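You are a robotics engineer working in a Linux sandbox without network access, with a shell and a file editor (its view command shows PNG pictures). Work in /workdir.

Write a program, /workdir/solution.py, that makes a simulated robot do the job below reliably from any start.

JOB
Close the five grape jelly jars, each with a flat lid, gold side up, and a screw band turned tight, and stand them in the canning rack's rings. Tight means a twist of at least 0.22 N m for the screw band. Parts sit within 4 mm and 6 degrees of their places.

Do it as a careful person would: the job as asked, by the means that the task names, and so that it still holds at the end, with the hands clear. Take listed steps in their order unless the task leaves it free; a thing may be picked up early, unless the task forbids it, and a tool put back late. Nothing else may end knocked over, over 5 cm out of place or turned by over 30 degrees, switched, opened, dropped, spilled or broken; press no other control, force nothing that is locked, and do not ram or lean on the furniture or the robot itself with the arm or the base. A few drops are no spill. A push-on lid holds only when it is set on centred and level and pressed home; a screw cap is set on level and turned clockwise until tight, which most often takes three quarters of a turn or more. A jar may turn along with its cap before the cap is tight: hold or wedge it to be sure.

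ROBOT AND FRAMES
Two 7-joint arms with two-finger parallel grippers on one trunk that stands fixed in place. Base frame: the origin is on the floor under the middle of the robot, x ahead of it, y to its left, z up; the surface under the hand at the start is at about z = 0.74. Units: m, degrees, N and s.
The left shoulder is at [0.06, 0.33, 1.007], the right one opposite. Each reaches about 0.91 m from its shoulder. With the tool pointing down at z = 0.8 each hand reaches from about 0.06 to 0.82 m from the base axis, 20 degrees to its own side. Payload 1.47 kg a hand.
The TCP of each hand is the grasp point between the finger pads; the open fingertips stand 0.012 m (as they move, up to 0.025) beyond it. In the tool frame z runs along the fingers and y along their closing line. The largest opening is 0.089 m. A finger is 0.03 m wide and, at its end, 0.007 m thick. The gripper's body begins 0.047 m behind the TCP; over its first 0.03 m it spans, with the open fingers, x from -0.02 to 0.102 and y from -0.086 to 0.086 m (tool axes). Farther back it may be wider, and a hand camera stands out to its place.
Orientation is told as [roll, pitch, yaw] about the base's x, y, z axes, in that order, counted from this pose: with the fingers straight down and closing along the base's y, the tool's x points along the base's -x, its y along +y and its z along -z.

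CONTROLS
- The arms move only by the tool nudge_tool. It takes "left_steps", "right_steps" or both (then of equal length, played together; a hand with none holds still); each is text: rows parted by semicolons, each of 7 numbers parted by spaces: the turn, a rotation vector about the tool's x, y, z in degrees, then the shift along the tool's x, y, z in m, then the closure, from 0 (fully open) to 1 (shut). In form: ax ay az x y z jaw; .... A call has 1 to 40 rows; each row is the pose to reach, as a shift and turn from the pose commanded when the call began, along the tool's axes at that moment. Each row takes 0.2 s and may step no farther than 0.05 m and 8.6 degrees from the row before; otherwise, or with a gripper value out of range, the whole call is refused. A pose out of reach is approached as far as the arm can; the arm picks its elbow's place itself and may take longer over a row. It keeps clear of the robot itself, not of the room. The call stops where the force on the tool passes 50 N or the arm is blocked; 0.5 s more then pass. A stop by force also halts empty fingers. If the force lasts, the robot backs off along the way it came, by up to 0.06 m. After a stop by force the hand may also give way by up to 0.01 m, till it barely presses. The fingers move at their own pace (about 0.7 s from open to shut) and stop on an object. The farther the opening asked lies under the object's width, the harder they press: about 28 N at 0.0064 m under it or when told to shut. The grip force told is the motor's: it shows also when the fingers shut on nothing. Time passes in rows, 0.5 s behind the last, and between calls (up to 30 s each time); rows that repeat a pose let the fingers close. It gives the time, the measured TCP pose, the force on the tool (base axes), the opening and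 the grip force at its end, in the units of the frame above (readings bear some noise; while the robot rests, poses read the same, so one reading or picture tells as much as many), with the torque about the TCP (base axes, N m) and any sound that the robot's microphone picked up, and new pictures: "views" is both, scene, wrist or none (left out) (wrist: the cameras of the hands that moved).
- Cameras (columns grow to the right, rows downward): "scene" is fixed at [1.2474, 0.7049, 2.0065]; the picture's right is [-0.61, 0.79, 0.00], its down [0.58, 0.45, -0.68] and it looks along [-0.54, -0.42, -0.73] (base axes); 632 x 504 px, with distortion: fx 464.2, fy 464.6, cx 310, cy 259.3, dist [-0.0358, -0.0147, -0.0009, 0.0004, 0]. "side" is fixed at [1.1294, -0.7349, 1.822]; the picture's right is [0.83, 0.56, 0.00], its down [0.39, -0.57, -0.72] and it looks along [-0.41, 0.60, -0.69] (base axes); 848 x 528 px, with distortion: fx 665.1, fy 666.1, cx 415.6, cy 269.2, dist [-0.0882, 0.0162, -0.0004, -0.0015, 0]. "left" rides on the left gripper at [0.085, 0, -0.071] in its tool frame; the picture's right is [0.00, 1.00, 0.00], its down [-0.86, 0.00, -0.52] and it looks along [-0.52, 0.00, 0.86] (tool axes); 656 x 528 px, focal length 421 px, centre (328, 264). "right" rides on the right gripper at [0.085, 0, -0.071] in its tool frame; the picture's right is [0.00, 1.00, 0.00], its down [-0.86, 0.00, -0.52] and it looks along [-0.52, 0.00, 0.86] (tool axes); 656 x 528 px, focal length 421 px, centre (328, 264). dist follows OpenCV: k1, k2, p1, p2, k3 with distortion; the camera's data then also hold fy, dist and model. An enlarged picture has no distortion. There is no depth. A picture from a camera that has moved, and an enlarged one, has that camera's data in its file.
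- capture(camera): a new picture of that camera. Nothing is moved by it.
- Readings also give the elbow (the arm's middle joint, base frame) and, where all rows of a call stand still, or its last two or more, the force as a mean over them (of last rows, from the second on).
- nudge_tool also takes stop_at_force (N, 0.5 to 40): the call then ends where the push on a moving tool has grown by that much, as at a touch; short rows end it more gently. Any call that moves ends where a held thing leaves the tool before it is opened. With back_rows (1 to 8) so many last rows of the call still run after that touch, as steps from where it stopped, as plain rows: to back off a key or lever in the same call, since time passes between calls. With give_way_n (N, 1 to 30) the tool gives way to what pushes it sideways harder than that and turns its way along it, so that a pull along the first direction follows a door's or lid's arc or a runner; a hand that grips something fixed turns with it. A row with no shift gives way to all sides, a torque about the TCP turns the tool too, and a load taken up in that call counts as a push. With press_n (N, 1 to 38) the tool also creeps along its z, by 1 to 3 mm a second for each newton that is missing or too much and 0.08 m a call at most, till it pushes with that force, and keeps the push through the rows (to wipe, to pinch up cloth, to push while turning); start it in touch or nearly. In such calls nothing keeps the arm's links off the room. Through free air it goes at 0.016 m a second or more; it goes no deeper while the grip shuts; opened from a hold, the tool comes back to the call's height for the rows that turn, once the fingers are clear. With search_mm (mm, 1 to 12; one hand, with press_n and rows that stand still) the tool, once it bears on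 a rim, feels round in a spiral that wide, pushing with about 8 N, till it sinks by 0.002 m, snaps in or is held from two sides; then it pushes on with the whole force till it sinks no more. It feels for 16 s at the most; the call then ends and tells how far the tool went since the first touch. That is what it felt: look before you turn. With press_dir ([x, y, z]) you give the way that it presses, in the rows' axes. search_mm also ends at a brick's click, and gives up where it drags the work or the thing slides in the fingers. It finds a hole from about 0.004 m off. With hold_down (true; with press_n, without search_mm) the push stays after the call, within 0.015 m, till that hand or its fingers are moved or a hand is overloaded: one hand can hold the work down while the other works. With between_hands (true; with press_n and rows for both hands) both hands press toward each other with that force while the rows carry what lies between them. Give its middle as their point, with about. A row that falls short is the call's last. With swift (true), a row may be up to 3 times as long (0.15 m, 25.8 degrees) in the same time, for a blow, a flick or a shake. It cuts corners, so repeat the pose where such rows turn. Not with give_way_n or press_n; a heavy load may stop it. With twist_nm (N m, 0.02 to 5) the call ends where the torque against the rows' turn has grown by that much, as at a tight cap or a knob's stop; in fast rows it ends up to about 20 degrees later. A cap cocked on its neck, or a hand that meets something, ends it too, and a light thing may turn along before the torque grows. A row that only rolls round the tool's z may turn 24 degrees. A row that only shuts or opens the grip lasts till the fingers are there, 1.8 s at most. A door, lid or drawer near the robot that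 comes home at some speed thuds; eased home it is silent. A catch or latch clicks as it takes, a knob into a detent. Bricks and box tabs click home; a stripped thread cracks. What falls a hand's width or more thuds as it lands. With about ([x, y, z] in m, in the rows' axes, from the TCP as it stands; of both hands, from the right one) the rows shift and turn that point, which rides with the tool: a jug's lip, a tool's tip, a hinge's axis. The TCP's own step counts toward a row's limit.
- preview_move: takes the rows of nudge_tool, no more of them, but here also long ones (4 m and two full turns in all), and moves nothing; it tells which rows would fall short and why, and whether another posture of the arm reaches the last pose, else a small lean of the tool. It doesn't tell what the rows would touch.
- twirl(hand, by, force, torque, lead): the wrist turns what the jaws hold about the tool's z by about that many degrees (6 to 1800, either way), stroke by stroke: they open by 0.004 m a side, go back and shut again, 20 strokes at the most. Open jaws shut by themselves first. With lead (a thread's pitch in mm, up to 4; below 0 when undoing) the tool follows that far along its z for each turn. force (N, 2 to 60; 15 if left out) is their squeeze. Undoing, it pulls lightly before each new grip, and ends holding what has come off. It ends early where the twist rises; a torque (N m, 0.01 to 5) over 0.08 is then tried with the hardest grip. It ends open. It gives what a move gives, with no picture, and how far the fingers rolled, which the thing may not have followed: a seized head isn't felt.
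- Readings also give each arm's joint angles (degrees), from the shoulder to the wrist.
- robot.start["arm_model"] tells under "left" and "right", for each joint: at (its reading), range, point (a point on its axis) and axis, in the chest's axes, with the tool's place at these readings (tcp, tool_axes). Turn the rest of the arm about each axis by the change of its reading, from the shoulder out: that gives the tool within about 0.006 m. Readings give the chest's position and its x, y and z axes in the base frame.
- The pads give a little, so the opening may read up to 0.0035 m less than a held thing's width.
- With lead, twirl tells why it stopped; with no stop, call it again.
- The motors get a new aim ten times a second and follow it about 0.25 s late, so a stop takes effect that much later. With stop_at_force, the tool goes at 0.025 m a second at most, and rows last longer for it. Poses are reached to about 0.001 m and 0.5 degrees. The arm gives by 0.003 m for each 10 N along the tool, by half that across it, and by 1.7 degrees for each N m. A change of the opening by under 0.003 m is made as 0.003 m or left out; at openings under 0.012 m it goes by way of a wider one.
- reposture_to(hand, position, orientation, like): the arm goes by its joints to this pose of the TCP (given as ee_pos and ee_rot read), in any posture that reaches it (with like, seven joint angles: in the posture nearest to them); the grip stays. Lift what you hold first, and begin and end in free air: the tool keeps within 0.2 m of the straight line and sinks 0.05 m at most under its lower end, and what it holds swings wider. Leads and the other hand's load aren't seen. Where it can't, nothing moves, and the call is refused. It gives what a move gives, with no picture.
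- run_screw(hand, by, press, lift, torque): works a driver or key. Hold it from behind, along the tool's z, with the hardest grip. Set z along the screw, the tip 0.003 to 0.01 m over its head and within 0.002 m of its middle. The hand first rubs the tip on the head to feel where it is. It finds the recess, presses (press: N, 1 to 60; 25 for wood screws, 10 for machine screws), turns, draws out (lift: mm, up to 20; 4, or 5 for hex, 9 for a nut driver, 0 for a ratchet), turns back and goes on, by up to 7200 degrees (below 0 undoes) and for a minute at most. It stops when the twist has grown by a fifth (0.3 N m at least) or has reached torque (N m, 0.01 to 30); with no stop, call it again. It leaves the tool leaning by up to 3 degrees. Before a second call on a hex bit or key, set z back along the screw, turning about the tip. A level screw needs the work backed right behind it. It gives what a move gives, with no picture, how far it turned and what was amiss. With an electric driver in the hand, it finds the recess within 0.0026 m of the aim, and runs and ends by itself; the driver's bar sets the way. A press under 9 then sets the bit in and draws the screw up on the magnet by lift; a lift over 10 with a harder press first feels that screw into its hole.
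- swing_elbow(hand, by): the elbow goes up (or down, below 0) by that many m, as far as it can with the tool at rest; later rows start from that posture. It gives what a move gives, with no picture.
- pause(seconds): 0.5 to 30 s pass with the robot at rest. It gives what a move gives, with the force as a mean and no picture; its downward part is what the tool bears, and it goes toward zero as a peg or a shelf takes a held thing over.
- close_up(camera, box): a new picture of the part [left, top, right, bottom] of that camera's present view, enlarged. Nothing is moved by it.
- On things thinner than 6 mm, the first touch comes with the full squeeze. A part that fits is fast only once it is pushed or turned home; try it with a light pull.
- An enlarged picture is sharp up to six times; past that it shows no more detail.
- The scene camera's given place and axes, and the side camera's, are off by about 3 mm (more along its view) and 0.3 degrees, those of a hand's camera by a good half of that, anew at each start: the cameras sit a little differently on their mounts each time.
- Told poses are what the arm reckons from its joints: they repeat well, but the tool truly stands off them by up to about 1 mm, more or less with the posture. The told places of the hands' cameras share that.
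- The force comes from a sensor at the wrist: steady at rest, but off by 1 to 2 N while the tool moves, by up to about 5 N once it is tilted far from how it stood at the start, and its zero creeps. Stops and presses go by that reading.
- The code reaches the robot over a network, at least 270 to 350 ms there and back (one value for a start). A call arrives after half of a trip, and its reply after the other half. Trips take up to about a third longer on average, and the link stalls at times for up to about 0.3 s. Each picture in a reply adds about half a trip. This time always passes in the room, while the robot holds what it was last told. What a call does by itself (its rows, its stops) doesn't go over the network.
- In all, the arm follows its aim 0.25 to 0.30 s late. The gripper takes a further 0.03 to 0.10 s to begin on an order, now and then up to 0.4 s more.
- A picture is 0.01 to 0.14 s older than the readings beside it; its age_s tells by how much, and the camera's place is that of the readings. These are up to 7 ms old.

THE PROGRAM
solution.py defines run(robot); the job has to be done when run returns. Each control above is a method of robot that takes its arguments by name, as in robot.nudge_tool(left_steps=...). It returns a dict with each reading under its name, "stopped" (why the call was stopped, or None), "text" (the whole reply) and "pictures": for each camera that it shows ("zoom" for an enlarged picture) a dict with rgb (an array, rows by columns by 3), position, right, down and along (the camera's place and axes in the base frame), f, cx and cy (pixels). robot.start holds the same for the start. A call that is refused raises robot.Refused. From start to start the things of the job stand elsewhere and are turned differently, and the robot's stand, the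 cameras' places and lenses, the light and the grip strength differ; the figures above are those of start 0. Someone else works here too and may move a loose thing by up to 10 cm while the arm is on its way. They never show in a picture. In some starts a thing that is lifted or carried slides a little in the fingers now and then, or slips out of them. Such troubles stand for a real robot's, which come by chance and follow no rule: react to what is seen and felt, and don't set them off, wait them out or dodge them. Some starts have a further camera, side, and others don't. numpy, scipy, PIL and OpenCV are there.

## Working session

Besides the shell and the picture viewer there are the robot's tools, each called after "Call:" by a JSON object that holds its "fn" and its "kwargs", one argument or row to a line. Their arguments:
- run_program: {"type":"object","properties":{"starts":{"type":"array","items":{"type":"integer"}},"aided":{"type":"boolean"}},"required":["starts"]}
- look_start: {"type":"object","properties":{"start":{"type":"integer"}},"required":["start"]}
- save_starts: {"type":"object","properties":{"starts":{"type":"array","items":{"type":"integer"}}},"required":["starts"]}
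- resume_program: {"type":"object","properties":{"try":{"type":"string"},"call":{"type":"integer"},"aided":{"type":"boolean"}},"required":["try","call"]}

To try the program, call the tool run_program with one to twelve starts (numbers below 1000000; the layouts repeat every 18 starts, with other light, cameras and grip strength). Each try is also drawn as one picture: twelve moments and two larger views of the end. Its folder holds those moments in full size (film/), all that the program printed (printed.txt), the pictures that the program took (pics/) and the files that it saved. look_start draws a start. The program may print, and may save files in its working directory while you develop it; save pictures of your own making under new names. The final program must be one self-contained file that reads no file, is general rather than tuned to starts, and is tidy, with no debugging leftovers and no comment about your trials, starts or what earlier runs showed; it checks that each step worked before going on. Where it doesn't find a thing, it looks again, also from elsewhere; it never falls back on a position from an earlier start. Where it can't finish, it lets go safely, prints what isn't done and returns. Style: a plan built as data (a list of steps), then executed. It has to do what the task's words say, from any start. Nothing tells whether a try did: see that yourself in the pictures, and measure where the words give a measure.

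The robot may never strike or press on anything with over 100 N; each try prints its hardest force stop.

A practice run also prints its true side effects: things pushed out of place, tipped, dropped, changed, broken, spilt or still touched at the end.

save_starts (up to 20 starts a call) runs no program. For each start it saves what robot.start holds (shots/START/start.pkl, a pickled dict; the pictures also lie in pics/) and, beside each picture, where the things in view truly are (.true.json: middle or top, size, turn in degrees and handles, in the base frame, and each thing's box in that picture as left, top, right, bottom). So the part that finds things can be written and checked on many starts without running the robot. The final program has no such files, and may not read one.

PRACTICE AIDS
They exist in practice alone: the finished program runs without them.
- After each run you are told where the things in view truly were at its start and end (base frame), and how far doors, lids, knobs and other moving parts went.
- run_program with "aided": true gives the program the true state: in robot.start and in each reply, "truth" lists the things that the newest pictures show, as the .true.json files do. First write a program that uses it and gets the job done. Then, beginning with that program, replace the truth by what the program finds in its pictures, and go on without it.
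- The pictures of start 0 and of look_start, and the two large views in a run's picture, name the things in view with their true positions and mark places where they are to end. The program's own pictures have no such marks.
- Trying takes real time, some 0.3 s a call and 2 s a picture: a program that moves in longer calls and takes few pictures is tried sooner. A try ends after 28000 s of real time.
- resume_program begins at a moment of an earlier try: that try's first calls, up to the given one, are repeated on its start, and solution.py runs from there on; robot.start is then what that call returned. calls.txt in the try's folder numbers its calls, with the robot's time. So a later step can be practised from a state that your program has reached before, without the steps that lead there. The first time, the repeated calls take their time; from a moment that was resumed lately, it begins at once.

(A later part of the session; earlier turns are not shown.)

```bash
    """The pose, lifted if need be so that no point of the outline is lower than z."""
    return shifted(pose, max(z - pose.position[2] - (outline @ pose.axes[2]).min(), 0) * UP)


def grip_offset(shape, tilt):
    """Where the middle of a part's top lies in the tool's frame when it is gripped at a tilt."""
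    sin, cos = np.sin(np.radians(tilt)), np.cos(np.radians(tilt))
    axis = np.array([sin, 0, -cos])
    if shape is JAR:
        return min(0.03, (0.038 - 0.03 * sin) / cos) * axis
    if shape is CLOSED_JAR:
        return min(0.008 + 0.016 * sin, (0.038 - 0.033 * sin) / cos) * axis
    across = -0.009 * min(tilt / 30, 1)
    tips_below_middle = (0.0055 + 0.003 * sin) if shape is LID else 0.004
    along = TIP - (tips_below_middle - (across + PAD_HALF_WIDTH) * sin) / cos
    return np.array([across, 0, along]) + shape.height / 2 * axis


def plan_grasp(hand, shape, part, posts, tilts=(0, 10, 20, 30, 40, 50), spurned=()):
    """The way to have the fingers round a part that is in reach and best clears the posts."""
    outline = gripper_points(2 * shape.radius + 0.014)
    upright = swing(UP, part.axis)
    options = []
    for tilt in tilts:
        for turn in range(-90, 91, 10):
            heading = hand.bearing(part.top) + turn
            axes = upright @ tool_axes(heading, tilt)
            pose = Pose(part.top - axes @ grip_offset(shape, tilt), axes)
            above = raised(shifted(pose, 0.06 * UP), outline, TRAVEL_Z)
            if hand.reaches(pose) and hand.reaches(above):
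                gap = clearance(pose.position + outline @ axes.T, posts)
                again = any(abs(heading - other) < 25 for other in spurned)
                cost = 0.02 * tilt + 0.004 * abs(turn) - 100 * min(gap, 0.016) + again
                options.append((cost, Grasp(pose, heading, tilt)))
    if not options:
        raise Trouble(f'a part is out of the {hand.name} hand\'s reach')
    return min(options, key=lambda option: option[0])[1]


def plan_carry(hand, goal, posts):
    """Poses that take the load to the goal just over what is in the way, round it if lower."""
    start, outline = hand.pose, hand.outline()
    count = int(max(apart(goal.position, start.position) / 0.02, turn_between(start, goal) / 6)) + 2
    shares = np.linspace(0, 1, count)
    line = [blend(start, goal, share) for share in shares]
    across = np.cross(UP, goal.position - start.position)
    front = min(start.position[0], goal.position[0]) - 0.005
    routes = []
    for bow in np.arange(-0.6, 0.61, 0.1):
        poses = [Pose(at_height(pose.position + bow * np.sin(np.pi * share) * across, 0), pose.axes)
                 for pose, share in zip(line, shares)]
        heights = []
        for pose in poses:
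            points = pose.position + outline @ pose.axes.T
            over = apart(points[:, None], posts) < posts[:, 3] + 0.01
            ground = np.where(over, posts[:, 2], MAT_Z).max(axis=1, initial=MAT_Z)
            heights.append((ground - points[:, 2]).max() + 0.014)
        heights[0] = max(heights[0], start.position[2])
        heights[-1] = max(heights[-1], goal.position[2])
        heights = ndimage.maximum_filter1d(heights, 5)
        poses = [shifted(pose, height * UP) for pose, height in zip(poses, heights)]
        faults = sum(pose.position[0] < front or hand.stretch(pose) > 0.642 for pose in poses)
        routes.append((faults + heights.mean() + 0.02 * abs(bow), poses))
    return min(routes, key=lambda route: route[0])[1] + [goal]
E
python3 - <<'E'
s=open('/workdir/src/b_vision.py').read()
s=s.replace("\nFit = namedtuple","CLOSED_JAR = Shape(BAND_EDGES + BAND_WALL, 0.033, 0.1)\n\nFit = namedtuple")
open('/workdir/src/b_vision.py','w').write(s)
E
cat > src/e_job.py <<'E'


# --------------------------------------------------------------------------------------- job

JAR_COUNT = 5
THREAD_LEAD = 0.006
TIGHT_TWIST = 0.45
LEAST_TWIST = 0.3
HOLD_HEADING = 12.0
STROKE = 104.0

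Kind = namedtuple('Kind', 'name shape spot squeeze least_score viewpoints')
PART_VIEWPOINTS = ((0.54, -0.14), (0.56, 0.0), (0.5, -0.28), (0.66, -0.12), (0.46, 0.1))
JAR_VIEWPOINTS = ((0.58, 0.43), (0.52, 0.3), (0.68, 0.52), (0.48, 0.55), (0.5, 0.1))
JARS = Kind('jar', JAR, spot_jars, 0.0, 0.55, JAR_VIEWPOINTS)
LIDS = Kind('lid', LID, spot_lids, 0.056, 0.5, PART_VIEWPOINTS)
BANDS = Kind('band', BAND, spot_bands, 0.0, 0.6, PART_VIEWPOINTS)


class Job:
    """The steps of the job, and what is known about the table."""

    def __init__(self, robot):
        self.left, self.right = Hand(robot, 'left'), Hand(robot, 'right')
        self.loose = {'jar': [], 'lid': [], 'band': []}
        self.used = {'jar': 0, 'lid': 0, 'band': 0}
        self.rack = None
        self.filled = []
        self.jar = None
        self.spurned = []

    # What stands where

    def jar_tops(self):
        tops = [self.rack.ring(index) + CLOSED_JAR.height * UP for index in self.filled]
        return tops + ([self.jar.top + 0.01 * UP] if self.jar else [])

    def posts(self, without=None):
        """All that is known to stand on the table, as rows of x, y, top and radius."""
        posts = [(*top, 0.034) for top in self.jar_tops()]
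        for kind in (JARS, LIDS, BANDS):
            posts += [(*(part.top + 0.003 * UP), kind.shape.radius + 0.001)
                      for part in self.loose[kind.name]]
        if without is not None:
            posts = [post for post in posts if apart(post[:3], without) > 0.025]
        if self.rack:
            posts += [(*(self.rack.centre + 0.033 * UP), Rack.RADIUS + 0.001)]
            posts += [(*point, 0.012) for point in self.rack.handles()]
        return np.array(posts).reshape(-1, 4)

    def balls(self, hand):
        """What blocks this hand's view: its fingers, its load and the jars."""
        tops = self.jar_tops() + [jar.top for jar in self.loose['jar']]
        jars = [(*(top - depth * UP), 0.036) for top in tops for depth in (0.015, 0.045, 0.075)]
        return np.r_[hand.balls(), np.reshape(jars, (-1, 4))]

    # Moving about

    def travel(self, hand, goal):
        """Takes a hand to a pose, over the tops of the jars."""
        start, outline = hand.pose, hand.outline()
        if apart(start.position, goal.position) < 0.015 and turn_between(start, goal) < 12:
            hand.move(goal, step=0.02)
            return
        count = int(turn_between(start, goal) / 25) + 2
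        way = [raised(blend(start, goal, share), outline, TRAVEL_Z)
               for share in np.linspace(0, 1, count)]
        hand.move(*way, goal)

    def carry(self, hand, goal):
        hand.move(*plan_carry(hand, goal, self.posts()), step=0.025)

    def park(self, hand):
        self.travel(hand, Pose(np.array([0.42, 0.43 * hand.side, 1.02]), tool_axes(0.0, 10)))

    def view_from_above(self, hand, x, y, z=1.17):
        self.travel(hand, Pose(np.array([x, y, z]), tool_axes(0.0, 31)))
        return hand.look()

    # Finding and measuring

    def survey(self, hand, *kinds):
        """Looks down from one place after another until all loose parts of these kinds show."""
        hand.grip(OPEN)
        found = {kind.name: [] for kind in kinds}
        for x, y in kinds[0].viewpoints:
            view = self.view_from_above(hand, x, y)
            for kind in kinds:
                self.gather(found[kind.name], kind, view)
            if all(len(found[name]) >= JAR_COUNT - self.used[name] for name in found):
                break
        self.loose.update(found)

    def gather(self, parts, kind, view):
        """Adds the parts that show in a view to those known, leaving out the jars at work."""
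        done = np.reshape([(*top, 0.02) for top in self.jar_tops()], (-1, 4))
        for part in kind.spot(view):
            beyond = part.top + 0.03 * unit(part.top - view.origin)
            if (in_sight(view, beyond[None], done)[0]
                    and all(apart(part.top, other.top) > 0.04 for other in parts)):
                parts.append(part)

    def measure(self, hand, kind, guess):
        """The exact place of a part from a close look, or None where it isn't near the guess."""
        view = hand.zoom(guess.top, 0.1)
        if kind is LIDS:
            fit = fit_part(view, LID, guess.top, play=(0.012, 0.012, 0.0015), lean=1.5)
            free = fit_part(view, LID, guess.top - 0.006 * UP, play=(0.016, 0.016, 0.014))
            fit = free if free.score > fit.score + 0.15 else fit
        else:
            fit = fit_part(view, kind.shape, guess.top - 0.002 * UP, play=(0.013, 0.013, 0.009))
        return fit if fit.score >= kind.least_score else None

    def measure_load(self, hand):
        """Sees how the held part lies in the fingers."""
        shape = hand.load.shape
        guess = hand.held()
        view = hand.zoom(guess.top, 0.085)
        fit = fit_part(view, shape, guess.top, guess.axis, play=(0.008, 0.008, 0.008), lean=12)
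        if fit.score > 0.5:
            hand.hold(shape, fit)
        return fit.score > 0.5

    def find_work_jar(self, hand, shape, height):
        """Measures the top of what is on the jar at the work place, this far over its rim."""
        guess = self.jar.top + height * UP
        view = hand.zoom(guess, 0.1)
        fit = fit_part(view, shape, guess, play=(0.012, 0.012, 0.008), lean=14)
        return fit if fit.score > 0.5 else None

    def find_rack(self, hand):
        """Looks down on the rack from close by, and from higher up where it isn't seen there."""
        viewpoints = [(0.56, 0.14, 1.17), (0.6, 0.04, 1.12), (0.62, 0.24, 1.12)]
        if self.rack:
            viewpoints.insert(0, (*(self.rack.centre[:2] - [0.06, 0]), 0.99))
        for viewpoint in viewpoints:
            view = self.view_from_above(hand, *viewpoint)
            rack = fit_rack(view, self.rack, self.balls(hand)) if self.rack else None
            if rack is None or rack.score < RACK_SURE:
                rack = spot_rack(view, self.balls(hand))
            if rack.score > RACK_FOUND:
                self.rack = rack
                return
        raise Trouble('the rack is not to be seen')

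    def choose_work_place(self):
        """A bare spot in front of the rack where both hands have room."""
        for dx, dy in ((-0.17, 0.0), (-0.2, 0.05), (-0.14, -0.05)):
            view = self.view_from_above(self.left, *(self.rack.centre[:2] + [dx, dy]), 1.08)
            points, room = bare_table(view, self.rack)
            points, room = points[::4, ::4].reshape(-1, 3), room[::4, ::4].ravel()
            posts = self.posts()
            needed = np.where(posts[:, 2] > 0.82, 0.09, 0.05) + posts[:, 3]
            spare = (apart(points[:, None], posts) - needed).min(axis=1)
            fitting = ((room > 0.042) & (spare > -0.012) & (points[:, 0] < self.rack.centre[0])
                       & (apart(points, self.right.shoulder) < 0.69))
            merit = (np.minimum(room, 0.06) + np.minimum(spare, 0.01)
                     - 0.1 * np.abs(points[:, 0] - 0.46) - 0.05 * np.abs(points[:, 1] - 0.12))
            if fitting.any():
                return points[fitting][merit[fitting].argmax()]
        raise Trouble('there is no free place to work at')

    # Taking and setting down

    def pick(self, hand, kind, near):
        """Takes the loose part of this kind that lies nearest to a point."""
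        parts = self.loose[kind.name]
        if not parts:
            raise Trouble(f'no {kind.name} is to be seen')
        guess = min(parts, key=lambda part: apart(part.top, near))
        posts = self.posts(without=guess.top)
        grasp = plan_grasp(hand, kind.shape, guess, posts, spurned=self.spurned)
        self.spurned.append(grasp.heading)
        hand.opening = OPEN
        self.travel(hand, Pose(guess.top + 0.06 * UP, grasp.pose.axes))
        part = self.measure(hand, kind, guess)
        if part is None:
            raise Trouble(f'the {kind.name} is not where it was seen')
        if angle_between(part.axis, UP) < 3:
            part = part._replace(axis=UP)
        grasp = plan_grasp(hand, kind.shape, part, posts, spurned=self.spurned[:-1])
        self.take(hand, kind.shape, part, grasp.pose, kind.squeeze)
        parts[:] = [other for other in parts if other is not guess]
        return grasp

    def take(self, hand, shape, part, pose, squeeze):
        """Brings the fingers down round a part, grips it and lifts it a little."""
        hand.opening = 2 * shape.radius + 0.014
        above = raised(pose, hand.outline(), part.top[2] + 0.012)
        self.travel(hand, above)
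        hand.feel_toward(pose, force=6)
        if hand.pose.position[2] - pose.position[2] > 0.004:
            raise Trouble('the fingers came down on something')
        hand.grip(squeeze)
        if not hand.clamps(shape):
            raise Trouble('the fingers did not close on the part')
        hand.hold(shape, part)
        hand.load = hand.load._replace(top=hand.load.top * [1, 0, 1])
        hand.move(shifted(hand.pose, 0.015 * UP), step=0.008)

    def lower(self, hand, pose, past, force=3.0):
        """Lowers the load to a pose or a little past it, until it rests; how high it stopped."""
        if not hand.feel_toward(shifted(pose, -past * UP), force, step=0.0015):
            return None
        return hand.pose.position[2] - pose.position[2]

    def near_pose(self, hand, top, heading, tilt):
        """The pose that has the load upright there, in reach and turned nearest to a heading."""
        outline, posts = hand.outline(), self.posts(without=top)
        options = []
        for turn in range(-90, 91, 10):
            pose = hand.placing(top, tool_axes(hand.bearing(top) + turn, tilt))
            if hand.reaches(pose):
                gap = clearance(pose.position + outline[:48] @ pose.axes.T, posts)
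                cost = 0.003 * abs(hand.bearing(top) + turn - heading) - 100 * min(gap, 0.02)
                options.append((cost + 0.003 * abs(turn), pose))
        if not options:
            raise Trouble(f'the {hand.name} hand cannot reach the place')
        return min(options, key=lambda option: option[0])[1]

    def put_on_jar(self, hand, tilt, under, under_height, seat):
        """Brings the held part over the work jar, lines the two up and lowers the part on it."""
        shape = hand.load.shape
        heading = hand.bearing(self.jar.top)
        axes = tool_axes(heading, tilt)
        back = 0.062 * toward(heading) + 0.06 * np.sin(np.radians(tilt)) * toward(heading)
        self.carry(hand, hand.placing(self.jar.top + (shape.height + 0.02) * UP - back, axes))
        below = self.find_work_jar(hand, under, under_height)
        if below is None:
            raise Trouble('the jar is not to be seen at the work place')
        self.jar = self.jar._replace(top=at_height(below.top, self.jar.top[2]))
        top = self.jar.top + seat * UP
        hand.move(hand.placing(self.jar.top + (shape.height + 0.02) * UP, axes), step=0.02)
        self.measure_load(hand)
        pose = hand.placing(top, axes)
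        hand.settle(shifted(pose, (shape.height + 0.009 - seat + under_height) * UP))
        return self.lower(hand, pose, past=0.003)

    # The steps

    def get_ready(self):
        """Turns both hands so that their cameras face the table from its far side."""
        for hand in (self.left, self.right):
            hand.reposture(Pose(np.array([0.45, 0.4 * hand.side, 1.08]), tool_axes(0.0, 10)),
                           TOP_POSTURE)

    def look_round(self):
        """Finds the parts, the jars and the rack."""
        self.survey(self.right, LIDS, BANDS)
        self.park(self.right)
        self.survey(self.left, JARS)
        self.find_rack(self.left)
        self.park(self.left)

    def calibrate(self, hand):
        """Measures how a hand's camera sits, by looking at one band from several sides."""
        if not self.loose['band']:
            raise Trouble('no band is to be seen')
        band = min(self.loose['band'],
                   key=lambda part: max(apart(part.top, h.shoulder) for h in (self.left, self.right)))
        hand.mount = np.zeros(6)
        sightings = []
        for turn, tilt, distance in ((0, 0, 0.1), (0, 30, 0.09), (-90, 10, 0.11), (-90, -10, 0.13),
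                                     (90, -10, 0.13), (90, 10, 0.11)):
            axes = tool_axes(hand.bearing(band.top) + turn, tilt)
            self.travel(hand, Pose(band.top - distance * axes[:, 2], axes))
            view = hand.zoom(band.top, 0.1)
            fit = fit_part(view, BAND, band.top, band.axis, play=(0.013, 0.013, 0.01))
            if fit.score > BANDS.least_score:
                sightings.append((view, fit))
                band = fit
        self.park(hand)
        if len(sightings) < 5:
            raise Trouble('the band did not show from all sides')
        mount, misfit = solve_mount(sightings)
        if misfit > 0.0015:
            raise Trouble('the views of the band do not agree')
        hand.mount = mount

    def bring_jar(self):
        """Stands the next open jar at the work place."""
        hand = self.left
        place = self.choose_work_place()
        self.survey(hand, JARS)
        grasp = self.pick(hand, JARS, place)
        pose = self.near_pose(hand, place + JAR.height * UP, grasp.heading, grasp.tilt)
        self.carry(hand, shifted(pose, 0.015 * UP))
        if self.lower(hand, pose, past=0.01) is None:
            raise Trouble('the jar did not come to stand')
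        self.jar = hand.held()
        hand.let_go()
        hand.rise(0.08)
        jar = self.find_work_jar(hand, JAR, 0)
        if jar is None or angle_between(jar.axis, UP) > 6:
            self.jar = None
            raise Trouble('the jar does not stand at the work place')
        self.jar = Fit(at_height(jar.top, TABLE_Z + JAR.height), UP, jar.score)
        self.used['jar'] += 1
        self.park(hand)

    def lay_lid(self):
        """Lays a lid on the work jar."""
        hand = self.right
        self.survey(hand, LIDS, BANDS)
        grasp = self.pick(hand, LIDS, self.jar.top)
        self.put_on_jar(hand, grasp.tilt, JAR, 0, LID.height)
        hand.let_go()
        hand.rise(0.06)
        lid = self.find_work_jar(hand, LID, 0.003)
        if lid is None or apart(lid.top, self.jar.top) > 0.004:
            raise Trouble('the lid does not lie on the jar')
        self.used['lid'] += 1

    def set_band(self):
        """Sets a band level on the work jar's neck."""
        hand = self.right
        self.survey(hand, LIDS, BANDS)
        grasp = self.pick(hand, BANDS, self.jar.top)
        self.put_on_jar(hand, grasp.tilt, LID, 0.003, 0.01)
        hand.let_go()
        hand.rise(0.06)
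        band = self.find_work_jar(hand, CLOSED_JAR, 0.01)
        if band is None or band.top[2] > self.jar.top[2] + 0.014 or angle_between(band.axis, UP) > 4:
            raise Trouble('the band does not sit on the neck')
        self.jar = self.jar._replace(top=at_height(band.top, self.jar.top[2]))
        self.used['band'] += 1

    def hold_jar(self):
        """Takes hold of the work jar from the side, low enough to leave the band free."""
        hand = self.right
        axes = tool_axes(HOLD_HEADING, 83)
        pose = Pose(at_height(self.jar.top, TABLE_Z + 0.055) - 0.008 * axes[:, 2], axes)
        before = shifted(pose, -0.08 * axes[:, 2])
        hand.opening = OPEN
        self.travel(hand, Pose(np.array([0.45, -0.1, 1.0]), tool_axes(20.0)))
        hand.reposture(shifted(before, [0, -0.08, 0.17]), SIDE_POSTURE)
        hand.move(before, step=0.03)
        if hand.feel_toward(pose, force=8):
            raise Trouble('the fingers met something on their way round the jar')
        hand.grip(0.0)
        if not hand.clamps(JAR):
            raise Trouble('the fingers did not close on the jar')

    def tighten_band(self):
        """Screws the band down, stroke by stroke, until the twist shows that it is tight."""
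        hand = self.left
        hand.opening = 2 * BAND.radius + 0.011
        self.travel(hand, Pose(self.jar.top + 0.07 * UP, tool_axes(HOLD_HEADING)))
        band = self.find_work_jar(hand, CLOSED_JAR, 0.008)
        if band is None:
            raise Trouble('the band is not to be seen on the jar')
        centre = band.top + 0.003 * UP
        start = tool_axes(HOLD_HEADING + STROKE / 2)
        hand.move(Pose(centre + 0.03 * UP, start), step=0.02)
        if hand.feel_toward(Pose(centre, start), force=6):
            raise Trouble('the fingers came down on the band')
        turned = twist = 0.0
        while twist < 0.2 and turned < 900:
            hand.opening = 2 * BAND.radius + 0.011
            hand.move(Pose(centre - turned / 360 * THREAD_LEAD * UP, start))
            rest = hand.reading('torque')[2]
            hand.grip(0.0)
            if not hand.clamps(BAND):
                raise Trouble('the fingers did not close on the band')
            before = hand.pose
            stopped = hand.roll(STROKE, 6.5, THREAD_LEAD, twist_nm=0.25)
            turned += turn_between(before, hand.pose)
            twist = hand.reading('torque')[2] - rest
            for _ in range(8 if stopped or twist > 0.15 else 0):
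                if twist >= TIGHT_TWIST:
                    break
                hand.roll(2.0, 1.0, 0.0)
                twist = max(twist, hand.reading('torque')[2] - rest)
            hand.let_go()
        hand.rise(0.06)
        tight = self.find_work_jar(hand, CLOSED_JAR, 0.004)
        if twist < LEAST_TWIST:
            raise Trouble('the band did not come tight')
        if tight is None or tight.top[2] > self.jar.top[2] + 0.008:
            raise Trouble('the band is tight but not down on the jar')
        self.park(hand)

    def release_jar(self):
        """Lets go of the work jar and takes the holding hand back up."""
        hand = self.right
        hand.grip(OPEN)
        back = shifted(hand.pose, -0.08 * hand.pose.axes[:, 2])
        hand.move(back, step=0.02)
        hand.move(shifted(back, [0, -0.08, 0.17]))
        hand.reposture(Pose(np.array([0.45, -0.15, 1.02]), tool_axes(20.0)), TOP_POSTURE)
        self.park(hand)

    def rack_jar(self):
        """Stands the closed jar in the free ring that is farthest from the work place."""
        hand = self.left
        hand.opening = OPEN
        self.find_rack(hand)
        free = [index for index in range(JAR_COUNT) if index not in self.filled]
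        index = max(free, key=lambda k: apart(self.rack.ring(k), self.jar.top))
        top = self.rack.ring(index) + CLOSED_JAR.height * UP
        aim = plan_grasp(hand, CLOSED_JAR, Fit(top, UP, 0), self.posts(without=self.jar.top))
        guess = Fit(self.jar.top + 0.004 * UP, UP, 0)
        posts = self.posts(without=guess.top)
        grasp = plan_grasp(hand, CLOSED_JAR, guess, posts, tilts=[aim.tilt])
        self.travel(hand, Pose(guess.top + 0.06 * UP, grasp.pose.axes))
        jar = self.find_work_jar(hand, CLOSED_JAR, 0.004)
        if jar is None:
            raise Trouble('the closed jar is not to be seen at the work place')
        jar = jar._replace(axis=UP)
        self.take(hand, CLOSED_JAR, jar, shifted(grasp.pose, jar.top - guess.top), 0.0)
        self.jar = None
        over = (Rack.RING_HEIGHT + 0.012) * UP
        self.carry(hand, hand.placing(top + over, aim.pose.axes))
        rack = fit_rack(hand.look(), self.rack, self.balls(hand))
        if rack.score > RACK_SURE:
            self.rack = rack
        self.measure_load(hand)
        top = self.rack.ring(index) + CLOSED_JAR.height * UP
        pose = hand.placing(top, aim.pose.axes)
        hand.settle(shifted(pose, (Rack.RING_HEIGHT + 0.004) * UP))
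        height = self.lower(hand, pose, past=0.008)
        if height is None or height > 0.008:
            raise Trouble('the jar did not go down into its ring')
        hand.let_go()
        hand.rise(0.06)
        self.filled.append(index)

    def clear_hands(self):
        for hand in (self.left, self.right):
            hand.opening = OPEN
            self.park(hand)

    def recover(self):
        """Brings both hands to a safe state after a step went wrong."""
        raise SystemExit


Step = namedtuple('Step', 'title action')


def make_plan(job):
    plan = [Step('get ready', job.get_ready),
            Step('find the things', job.look_round),
            Step('calibrate the right camera', lambda: job.calibrate(job.right)),
            Step('calibrate the left camera', lambda: job.calibrate(job.left))]
    for number in range(1, JAR_COUNT + 1):
        plan += [Step(f'bring jar {number} to the work place', job.bring_jar),
                 Step(f'lay a lid on jar {number}', job.lay_lid),
                 Step(f'set a band on jar {number}', job.set_band),
                 Step(f'hold jar {number}', job.hold_jar),
                 Step(f'tighten the band of jar {number}', job.tighten_band),
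                 Step(f'let go of jar {number}', job.release_jar),
                 Step(f'stand jar {number} in the rack', job.rack_jar)]
    return plan + [Step('take the hands clear', job.clear_hands)]


def run(robot):
    job = Job(robot)
    for step in make_plan(job):
        job.spurned = []
        try:
            step.action()
            print('done:', step.title)
        except (Trouble, robot.Refused) as trouble:
            print(f'{step.title}: {trouble}')
            return
E
cat >> src/a_head.py <<'E'
RACK_SURE = 0.7
E
cat > dev.py <<'E'


# ======== development logging (not part of the final program) ========
import time as _time, pickle as _pickle, traceback as _tb
np.set_printoptions(legacy='1.25', suppress=True, linewidth=220)
_S = {'truth': {}, 'n': 0, 'log': open('log.txt', 'w'), 'last': None, 'clock': 0}
def _log(*a): print(*a, file=_S['log'], flush=True)
class _Proxy:
    def __init__(s, r): s._r = r; s.start = r.start; s.Refused = r.Refused; s._note(r.start)
    def _note(s, rep):
        if rep.get('truth'):
            _S['last'] = rep['truth']
    def __getattr__(s, name):
        f = getattr(s._r, name)
        def call(**kw):
            _S['n'] += 1
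            try: rep = f(**kw)
            except s._r.Refused as e:
                _log(_S['n'], name, 'REFUSED', e); raise
            s._note(rep)
            h = kw.get('hand') or ('left' if 'left_steps' in kw else 'right' if 'right_steps' in kw else None)
            if h and h + '_ee_pos' in rep:
                ex = {k: v for k, v in rep.items() if not k.startswith(('left_', 'right_', 'chest')) and k not in ('text', 'pictures', 'truth', 'clock') and v is not None}
                opt = {k: v for k, v in kw.items() if k in ('stop_at_force', 'twist_nm', 'press_n')}
                _S['clock'] = rep['clock']
                _log(_S['n'], name[:5], h[0], len(kw.get(h + '_steps', '').split(';')), opt or '', 't', rep['clock'], *[str(rep.get(h + '_' + k)).replace(' ', '') for k in ('ee_pos', 'ee_rot', 'wrist_force')], 'tz', rep[h + '_torque'][2], 'w', rep[h + '_width'], rep[h + '_grip_force'], str([round(a) for a in rep[h + '_joint angles']]).replace(' ', ''), ex or '')
            return rep
        return call
_fit_part, _fit_rack, _solve_mount, _run, _make_plan = fit_part, fit_rack, solve_mount, run, make_plan
def _near(name, p):
    T = [t for t in (_S['last'] or []) if name in t['name']]
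    return min(T, key=lambda t: np.linalg.norm(np.array(t['centre']) - p)) if T else None
def fit_part(view, shape, top, *a, **k):
    f = _fit_part(view, shape, top, *a, **k)
    name = 'jar' if shape is JAR else 'lid' if shape is LID else 'band'
    h = {'jar': .048, 'lid': .002, 'band': .0085}[name]; c = f.top - h * f.axis; t = _near(name, c)
    _log('   fit', _S['n'], name, f.top.round(4), 'tilt', angle_between(f.axis, UP).round(1), 'score', round(float(f.score), 2), 'moved', ((f.top - top) * 1e3).round(1), *(('ERR', ((c - t['centre']) * 1e3).round(1), t['tilt']) if t else ()))
    im = view.rgb.astype(np.uint8).copy(); T = swing(UP, f.axis); P, _ = shape.outline((view.origin - f.top) @ T)
    for p in view.project(f.top + P @ T.T): cv2.circle(im, tuple(int(v) for v in np.rint(np.clip(p, -999, 1999) * 16)), 20, (255, 0, 0), -1, cv2.LINE_AA, 4)
    cv2.putText(im, '%d %s %.2f' % (_S['n'], name, f.score), (5, 30), 0, 1, (0, 0, 255), 2)
    cv2.imwrite('fit_%04d.jpg' % _S['n'], im[..., ::-1])
    return f
def fit_rack(view, guess, balls, evidence=None):
    r = _fit_rack(view, guess, balls, evidence)
    if evidence is None:
        t = _near('rack', r.centre)
        _log('   rack', _S['n'], r.centre.round(4), round(float(r.heading), 1), 'score', round(float(r.score), 2), 'moved', ((r.centre - guess.centre) * 1e3).round(1), *(('ERR', ((r.centre - at_height(t['centre'], .74)) * 1e3).round(1), round(float((r.heading - t['yaw'] + 90) % 360 - 180), 1)) if t else ()))
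        im = view.rgb.astype(np.uint8).copy(); P = r.wires()[0]
        for p in view.project(P[in_sight(view, P, balls)]): cv2.circle(im, tuple(int(v) for v in np.rint(p * 16)), 14, (255, 0, 0), -1, cv2.LINE_AA, 4)
        cv2.putText(im, '%d rack %.2f' % (_S['n'], r.score), (5, 30), 0, 1, (0, 0, 255), 2)
        cv2.imwrite('fit_%04d.jpg' % _S['n'], im[..., ::-1])
    return r
def solve_mount(s):
    m, e = _solve_mount(s); _log('   mount', (m[:3] * 1e3).round(1), np.degrees(m[3:]).round(2), 'misfit', round(e * 1e3, 2)); return m, e
_Trouble_init = Trouble.__init__
def _tinit(s, *a): _log('!!!! TROUBLE', _S['n'], *a); _Trouble_init(s, *a)
Trouble.__init__ = _tinit
def make_plan(job):
    def wrap(st):
        def act():
            _log('==', st.title, 'call', _S['n'], 'real', round(_time.time() - _S['t0'])); return st.action()
        return st._replace(action=act)
    return [wrap(s) for s in _make_plan(job)]
def run(robot):
    _S['t0'] = _time.time(); r = _Proxy(robot)
    try: _run(r)
    except Exception: _log(_tb.format_exc()); print(_tb.format_exc()[-600:])
    rep = r.capture(camera='scene')
    for t in rep.get('truth') or []: _log('END', t['name'], t['centre'], t['yaw'], t['tilt'])
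    print('calls', _S['n'], 'clock', _S['clock'], 'real', round(_time.time() - _S['t0']))
E
cat > build.sh <<'E'
#!/bin/bash
cd /workdir; cat src/*.py > final.py; cp final.py solution.py
[ "$1" = dev ] && cat dev.py >> solution.py
python3 -m py_compile solution.py && wc -l final.py
E
chmod +x build.sh; ./build.sh dev; python3 -m pyflakes final.py 2>/dev/null; python3 - <<'E'
exec(open('/workdir/final.py').read())
print(len(gripper_points(.07)))
for sh in (JAR,CLOSED_JAR,LID,BAND): print([grip_offset(sh,t).round(4).tolist() for t in (0,10,30,50)])
E
```

```text
1199 final.py
48
[[0.0, 0.0, -0.03], [0.0052, 0.0, -0.0295], [0.0133, 0.0, -0.023], [0.0179, 0.0, -0.015]]
[[0.0, 0.0, -0.008], [0.0019, 0.0, -0.0106], [0.008, 0.0, -0.0139], [0.0152, 0.0, -0.0127]]
[[0.0, 0.0, 0.0125], [-0.0027, 0.0, 0.0142], [-0.008, 0.0, 0.0142], [-0.0075, 0.0, 0.0149]]
[[0.0, 0.0, 0.0072], [-0.0015, 0.0, 0.0096], [-0.0046, 0.0, 0.0118], [-0.0023, 0.0, 0.0165]]
```

```bash
cd /workdir && cat build.sh && wc -l src/*.py dev.py && cat src/a_head.py src/b_vision.py
```

```text
#!/bin/bash
cd /workdir; cat src/*.py > final.py; cp final.py solution.py
[ "$1" = dev ] && cat dev.py >> solution.py
python3 -m py_compile solution.py && wc -l final.py
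   23 src/a_head.py
  224 src/b_vision.py
  175 src/c_find.py
  311 src/d_hand.py
  466 src/e_job.py
   70 dev.py
 1269 total
"""Close five jelly jars with flat lids and screw bands, and stand them in the canning rack.

The left hand brings one jar at a time to a free place near the table's front edge. The right
hand lays a lid and a band on it and then holds it from the side while the left hand screws the
band tight. The left hand then stands the jar in a ring of the rack. All things are found and
measured with the two hand cameras.
"""
from collections import namedtuple
from dataclasses import dataclass, field

import cv2
import numpy as np
from scipy import ndimage
from scipy.optimize import least_squares
from scipy.signal import fftconvolve
from scipy.spatial.transform import Rotation

UP = np.array([0.0, 0.0, 1.0])
TABLE_Z = 0.74
MAT_Z = 0.748
LID_REST_Z = 0.76
RACK_FOUND = 0.5
RACK_SURE = 0.7


# ---------------------------------------------------------------------------------- geometry

def unit(vector):
    return vector / np.linalg.norm(vector, axis=-1, keepdims=True)


def toward(heading):
    """Level unit vector for a heading in degrees."""
    angle = np.radians(heading)
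    return np.stack([np.cos(angle), np.sin(angle), np.zeros_like(angle)], axis=-1)


def heading_of(vector):
    return np.degrees(np.arctan2(vector[1], vector[0]))


def angle_between(a, b):
    return np.degrees(np.arccos(np.clip(unit(a) @ unit(b), -1, 1)))


def apart(a, b):
    """Distance between points as seen from above."""
    return np.linalg.norm((np.asarray(a) - b)[..., :2], axis=-1)


def at_height(point, z):
    return np.array([point[0], point[1], z])


def swing(start, end):
    """The shortest rotation that turns one direction into another."""
    axis = np.cross(start, end)
    angle = np.radians(angle_between(start, end))
    return Rotation.from_rotvec(axis / (np.linalg.norm(axis) + 1e-12) * angle).as_matrix()


def tool_axes(heading, tilt=0.0):
    """Tool pointing down, its camera on the side of the heading, its tips leaning that way."""
    lean = Rotation.from_euler('ZY', [heading, -tilt], degrees=True)
    return lean.as_matrix() @ np.diag([1.0, -1.0, -1.0])


# ------------------------------------------------------------------------------------ vision

def tones(rgb):
    """Colours on a scale that makes edges in shade as strong as edges in light."""
    return np.sqrt(rgb + 10)


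def purple(rgb):
    red, green, blue = np.moveaxis(rgb, -1, 0)
    return (np.minimum(red, 1.5 * blue) - green) / (red + green + blue + 30)


def gold(rgb):
    red, green, blue = np.moveaxis(rgb, -1, 0)
    return (green - blue) / (red + green + blue + 30)


def jelly_tones(rgb):
    return 3 * purple(rgb)[..., None]


def lid_tones(rgb):
    return np.dstack([0.1 * tones(rgb), 4 * gold(rgb)])


def edge_field(image, faint):
    """Thin edges as complex numbers: strength from 0 to 1, and twice the normal's angle."""
    image = ndimage.gaussian_filter(image, (1.2, 1.2, 0))
    dy, dx = np.gradient(image, axis=(0, 1))
    tensor = ((dx + 1j * dy) ** 2).sum(axis=2)
    slope = np.sqrt(np.abs(tensor))
    normal = np.sqrt(tensor) / (slope + 1e-9)
    y, x = np.indices(slope.shape, np.float32)
    crest = np.ones(slope.shape, bool)
    for side in (normal, -normal):
        crest &= slope >= cv2.remap(slope, x + side.real, y + side.imag, cv2.INTER_LINEAR)
    return crest * normal ** 2 * slope ** 2 / (slope ** 2 + faint ** 2)


def spread(edges, sigma):
    """Widens thin edges, keeping their height; two channels for the two parts of each number."""
    parts = np.dstack([edges.real, edges.imag]).astype(np.float32)
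    return cv2.GaussianBlur(parts, (0, 0), sigma) * np.float32(sigma * np.sqrt(2 * np.pi))


class View:
    """A picture from a hand's camera, with that camera's mounting error taken out."""

    def __init__(self, picture, mount):
        self.rgb = picture['rgb'].astype(np.float32)
        told = np.array([picture['right'], picture['down'], picture['along']])
        self.told_axes = Rotation.from_matrix(told).as_matrix()
        self.origin = np.array(picture['position']) + mount[:3] @ self.told_axes
        self.axes = Rotation.from_rotvec(mount[3:]).as_matrix() @ self.told_axes
        self.focal = picture['f']
        self.middle = np.array([picture['cx'], picture['cy']]) - 0.5

    def project(self, points):
        local = (points - self.origin) @ self.axes.T
        return self.middle + self.focal * local[..., :2] / np.maximum(local[..., 2:], 0.01)

    def shows(self, points):
        pixels = self.project(points)
        return np.all((pixels >= 0) & (pixels <= np.array(self.rgb.shape[1::-1]) - 1), axis=-1)

    def sample(self, image, points, border=cv2.BORDER_CONSTANT):
        pixels = self.project(points).astype(np.float32)
        return cv2.remap(image, pixels, None, cv2.INTER_LINEAR, borderMode=border)

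    def pixels_per_metre(self, point):
        return self.focal / ((point - self.origin) @ self.axes[2])


@dataclass(frozen=True)
class Shape:
    """A round part as circles (radius, height over its top, where each can be seen)."""
    circles: tuple
    radius: float
    height: float
    channels: object = tones

    def outline(self, eye):
        """Points and tangents of the edges that show from the eye, all in the part's frame."""
        spokes = toward(np.arange(0, 360, 6.0))
        points, tangents = [], []
        for radius, height, seen in self.circles:
            ring = radius * spokes + height * UP
            sight = eye - ring
            if seen == 'top':
                keep = np.ones(len(ring), bool)
            elif seen == 'wall':
                keep = (sight * spokes).sum(axis=1) > 0
            else:
                window_radius, window_height = seen
                crossing = ring + sight * (window_height - height) / sight[:, 2:]
                keep = apart(crossing, 0) < window_radius
            points.append(ring[keep])
            tangents.append(np.cross(UP, spokes[keep]))
        return np.concatenate(points), np.concatenate(tangents)


FLANGE = (0.0253, 0.0)
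JELLY = (0.0255, -0.0065)
MOUTH = (0.0258, 0.0)
BAND_EDGES = ((*FLANGE, 'top'), (0.0303, 0.0, 'top'), (0.0315, -0.0011, 'top'))
BAND_WALL = ((0.0317, -0.0127, 'wall'), (0.0324, -0.0146, 'wall'))
JAR = Shape(((*JELLY, MOUTH), (*MOUTH, JELLY)), 0.032, 0.096, jelly_tones)
LID = Shape(((0.0298, -0.002, 'top'),), 0.030, 0.004, lid_tones)
BAND = Shape(BAND_EDGES + BAND_WALL + ((0.0309, -0.017, FLANGE),), 0.033, 0.0175)
CLOSED_JAR = Shape(BAND_EDGES + BAND_WALL, 0.033, 0.1)

Fit = namedtuple('Fit', 'top axis score')


class Evidence:
    """Tells how well outlines lie on the edges of a view, coarsely and finely."""

    def __init__(self, view, channels, near, widths):
        self.view = view
        edges = edge_field(channels(view.rgb), faint=0.09)
        scale = view.pixels_per_metre(near)
        self.maps = [spread(edges, max(width * scale, 0.9)) for width in widths]

    def directions(self, points, tangents):
        along = self.view.project(points + 1e-4 * tangents) - self.view.project(points)
        normal = -(unit(along) @ [1, 1j]) ** 2
        return np.stack([normal.real, normal.imag], axis=-1)

    def rate(self, level, outlines, directions):
        match = (self.view.sample(self.maps[level], outlines) * directions).sum(axis=-1)
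        return np.tanh(1.5 * match).mean(axis=-1)


def evolve(rate, crowd, rounds, rng):
    """Differential evolution; gives the crowd and its ratings, the best first."""
    ratings = rate(crowd)
    for _ in range(rounds):
        a, b = rng.integers(len(crowd), size=(2, len(crowd)))
        leaders = rng.choice(np.argsort(-ratings)[:len(crowd) // 5], len(crowd))
        stride = rng.uniform(0.1, 0.7, (len(crowd), 1))
        trials = crowd + stride * (crowd[leaders] - crowd + crowd[a] - crowd[b])
        tried = rate(trials)
        crowd = np.where((tried > ratings)[:, None], trials, crowd)
        ratings = np.maximum(tried, ratings)
    order = np.argsort(-ratings)
    return crowd[order], ratings[order]


def fit_part(view, shape, top, axis=UP, play=(0.008, 0.008, 0.008), lean=17.0):
    """The place of a round part's top and its axis, searched for near a guess."""
    rng = np.random.default_rng(0)
    evidence = Evidence(view, shape.channels, top, (0.0009, 0.0004, 0.0002))
    frame = swing(UP, axis)
    limits = np.array([*play, np.radians(lean), np.radians(lean)]) + 1e-9

    def poses(crowd):
        turn = Rotation.from_rotvec(np.c_[crowd[:, 3:], np.zeros(len(crowd))])
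        return top + crowd[:, :3] @ frame.T, frame @ turn.as_matrix()

    crowd = rng.uniform(-1, 1, (3000, 5)) * limits
    best = np.zeros((1, 5))
    for level, size in enumerate((200, 120, 60)):
        (centre,), (turn,) = poses(best)
        points, tangents = shape.outline((view.origin - centre) @ turn)
        directions = evidence.directions(centre + points @ turn.T, tangents @ turn.T)

        def rate(crowd):
            centres, turns = poses(crowd)
            outlines = centres[:, None] + points @ turns.transpose(0, 2, 1)
            excess = np.maximum(np.abs(crowd) / limits - 1, 0).sum(axis=1)
            leaning = np.linalg.norm(crowd[:, 3:], axis=1)
            return evidence.rate(level, outlines, directions) - excess - 0.08 * leaning

        if level:
            jitter = rng.normal(size=(1000, 5)) * np.minimum(limits, [5e-4, 5e-4, 1e-3, .03, .03])
            crowd = np.r_[crowd, rng.choice(crowd, 1000) + jitter / level]
        crowd, ratings = evolve(rate, crowd[np.argsort(-rate(crowd))[:size]], 22, rng)
        best = crowd[:1]
    (centre,), (turn,) = poses(best)
    return Fit(centre, turn[:, 2], ratings[0])
```

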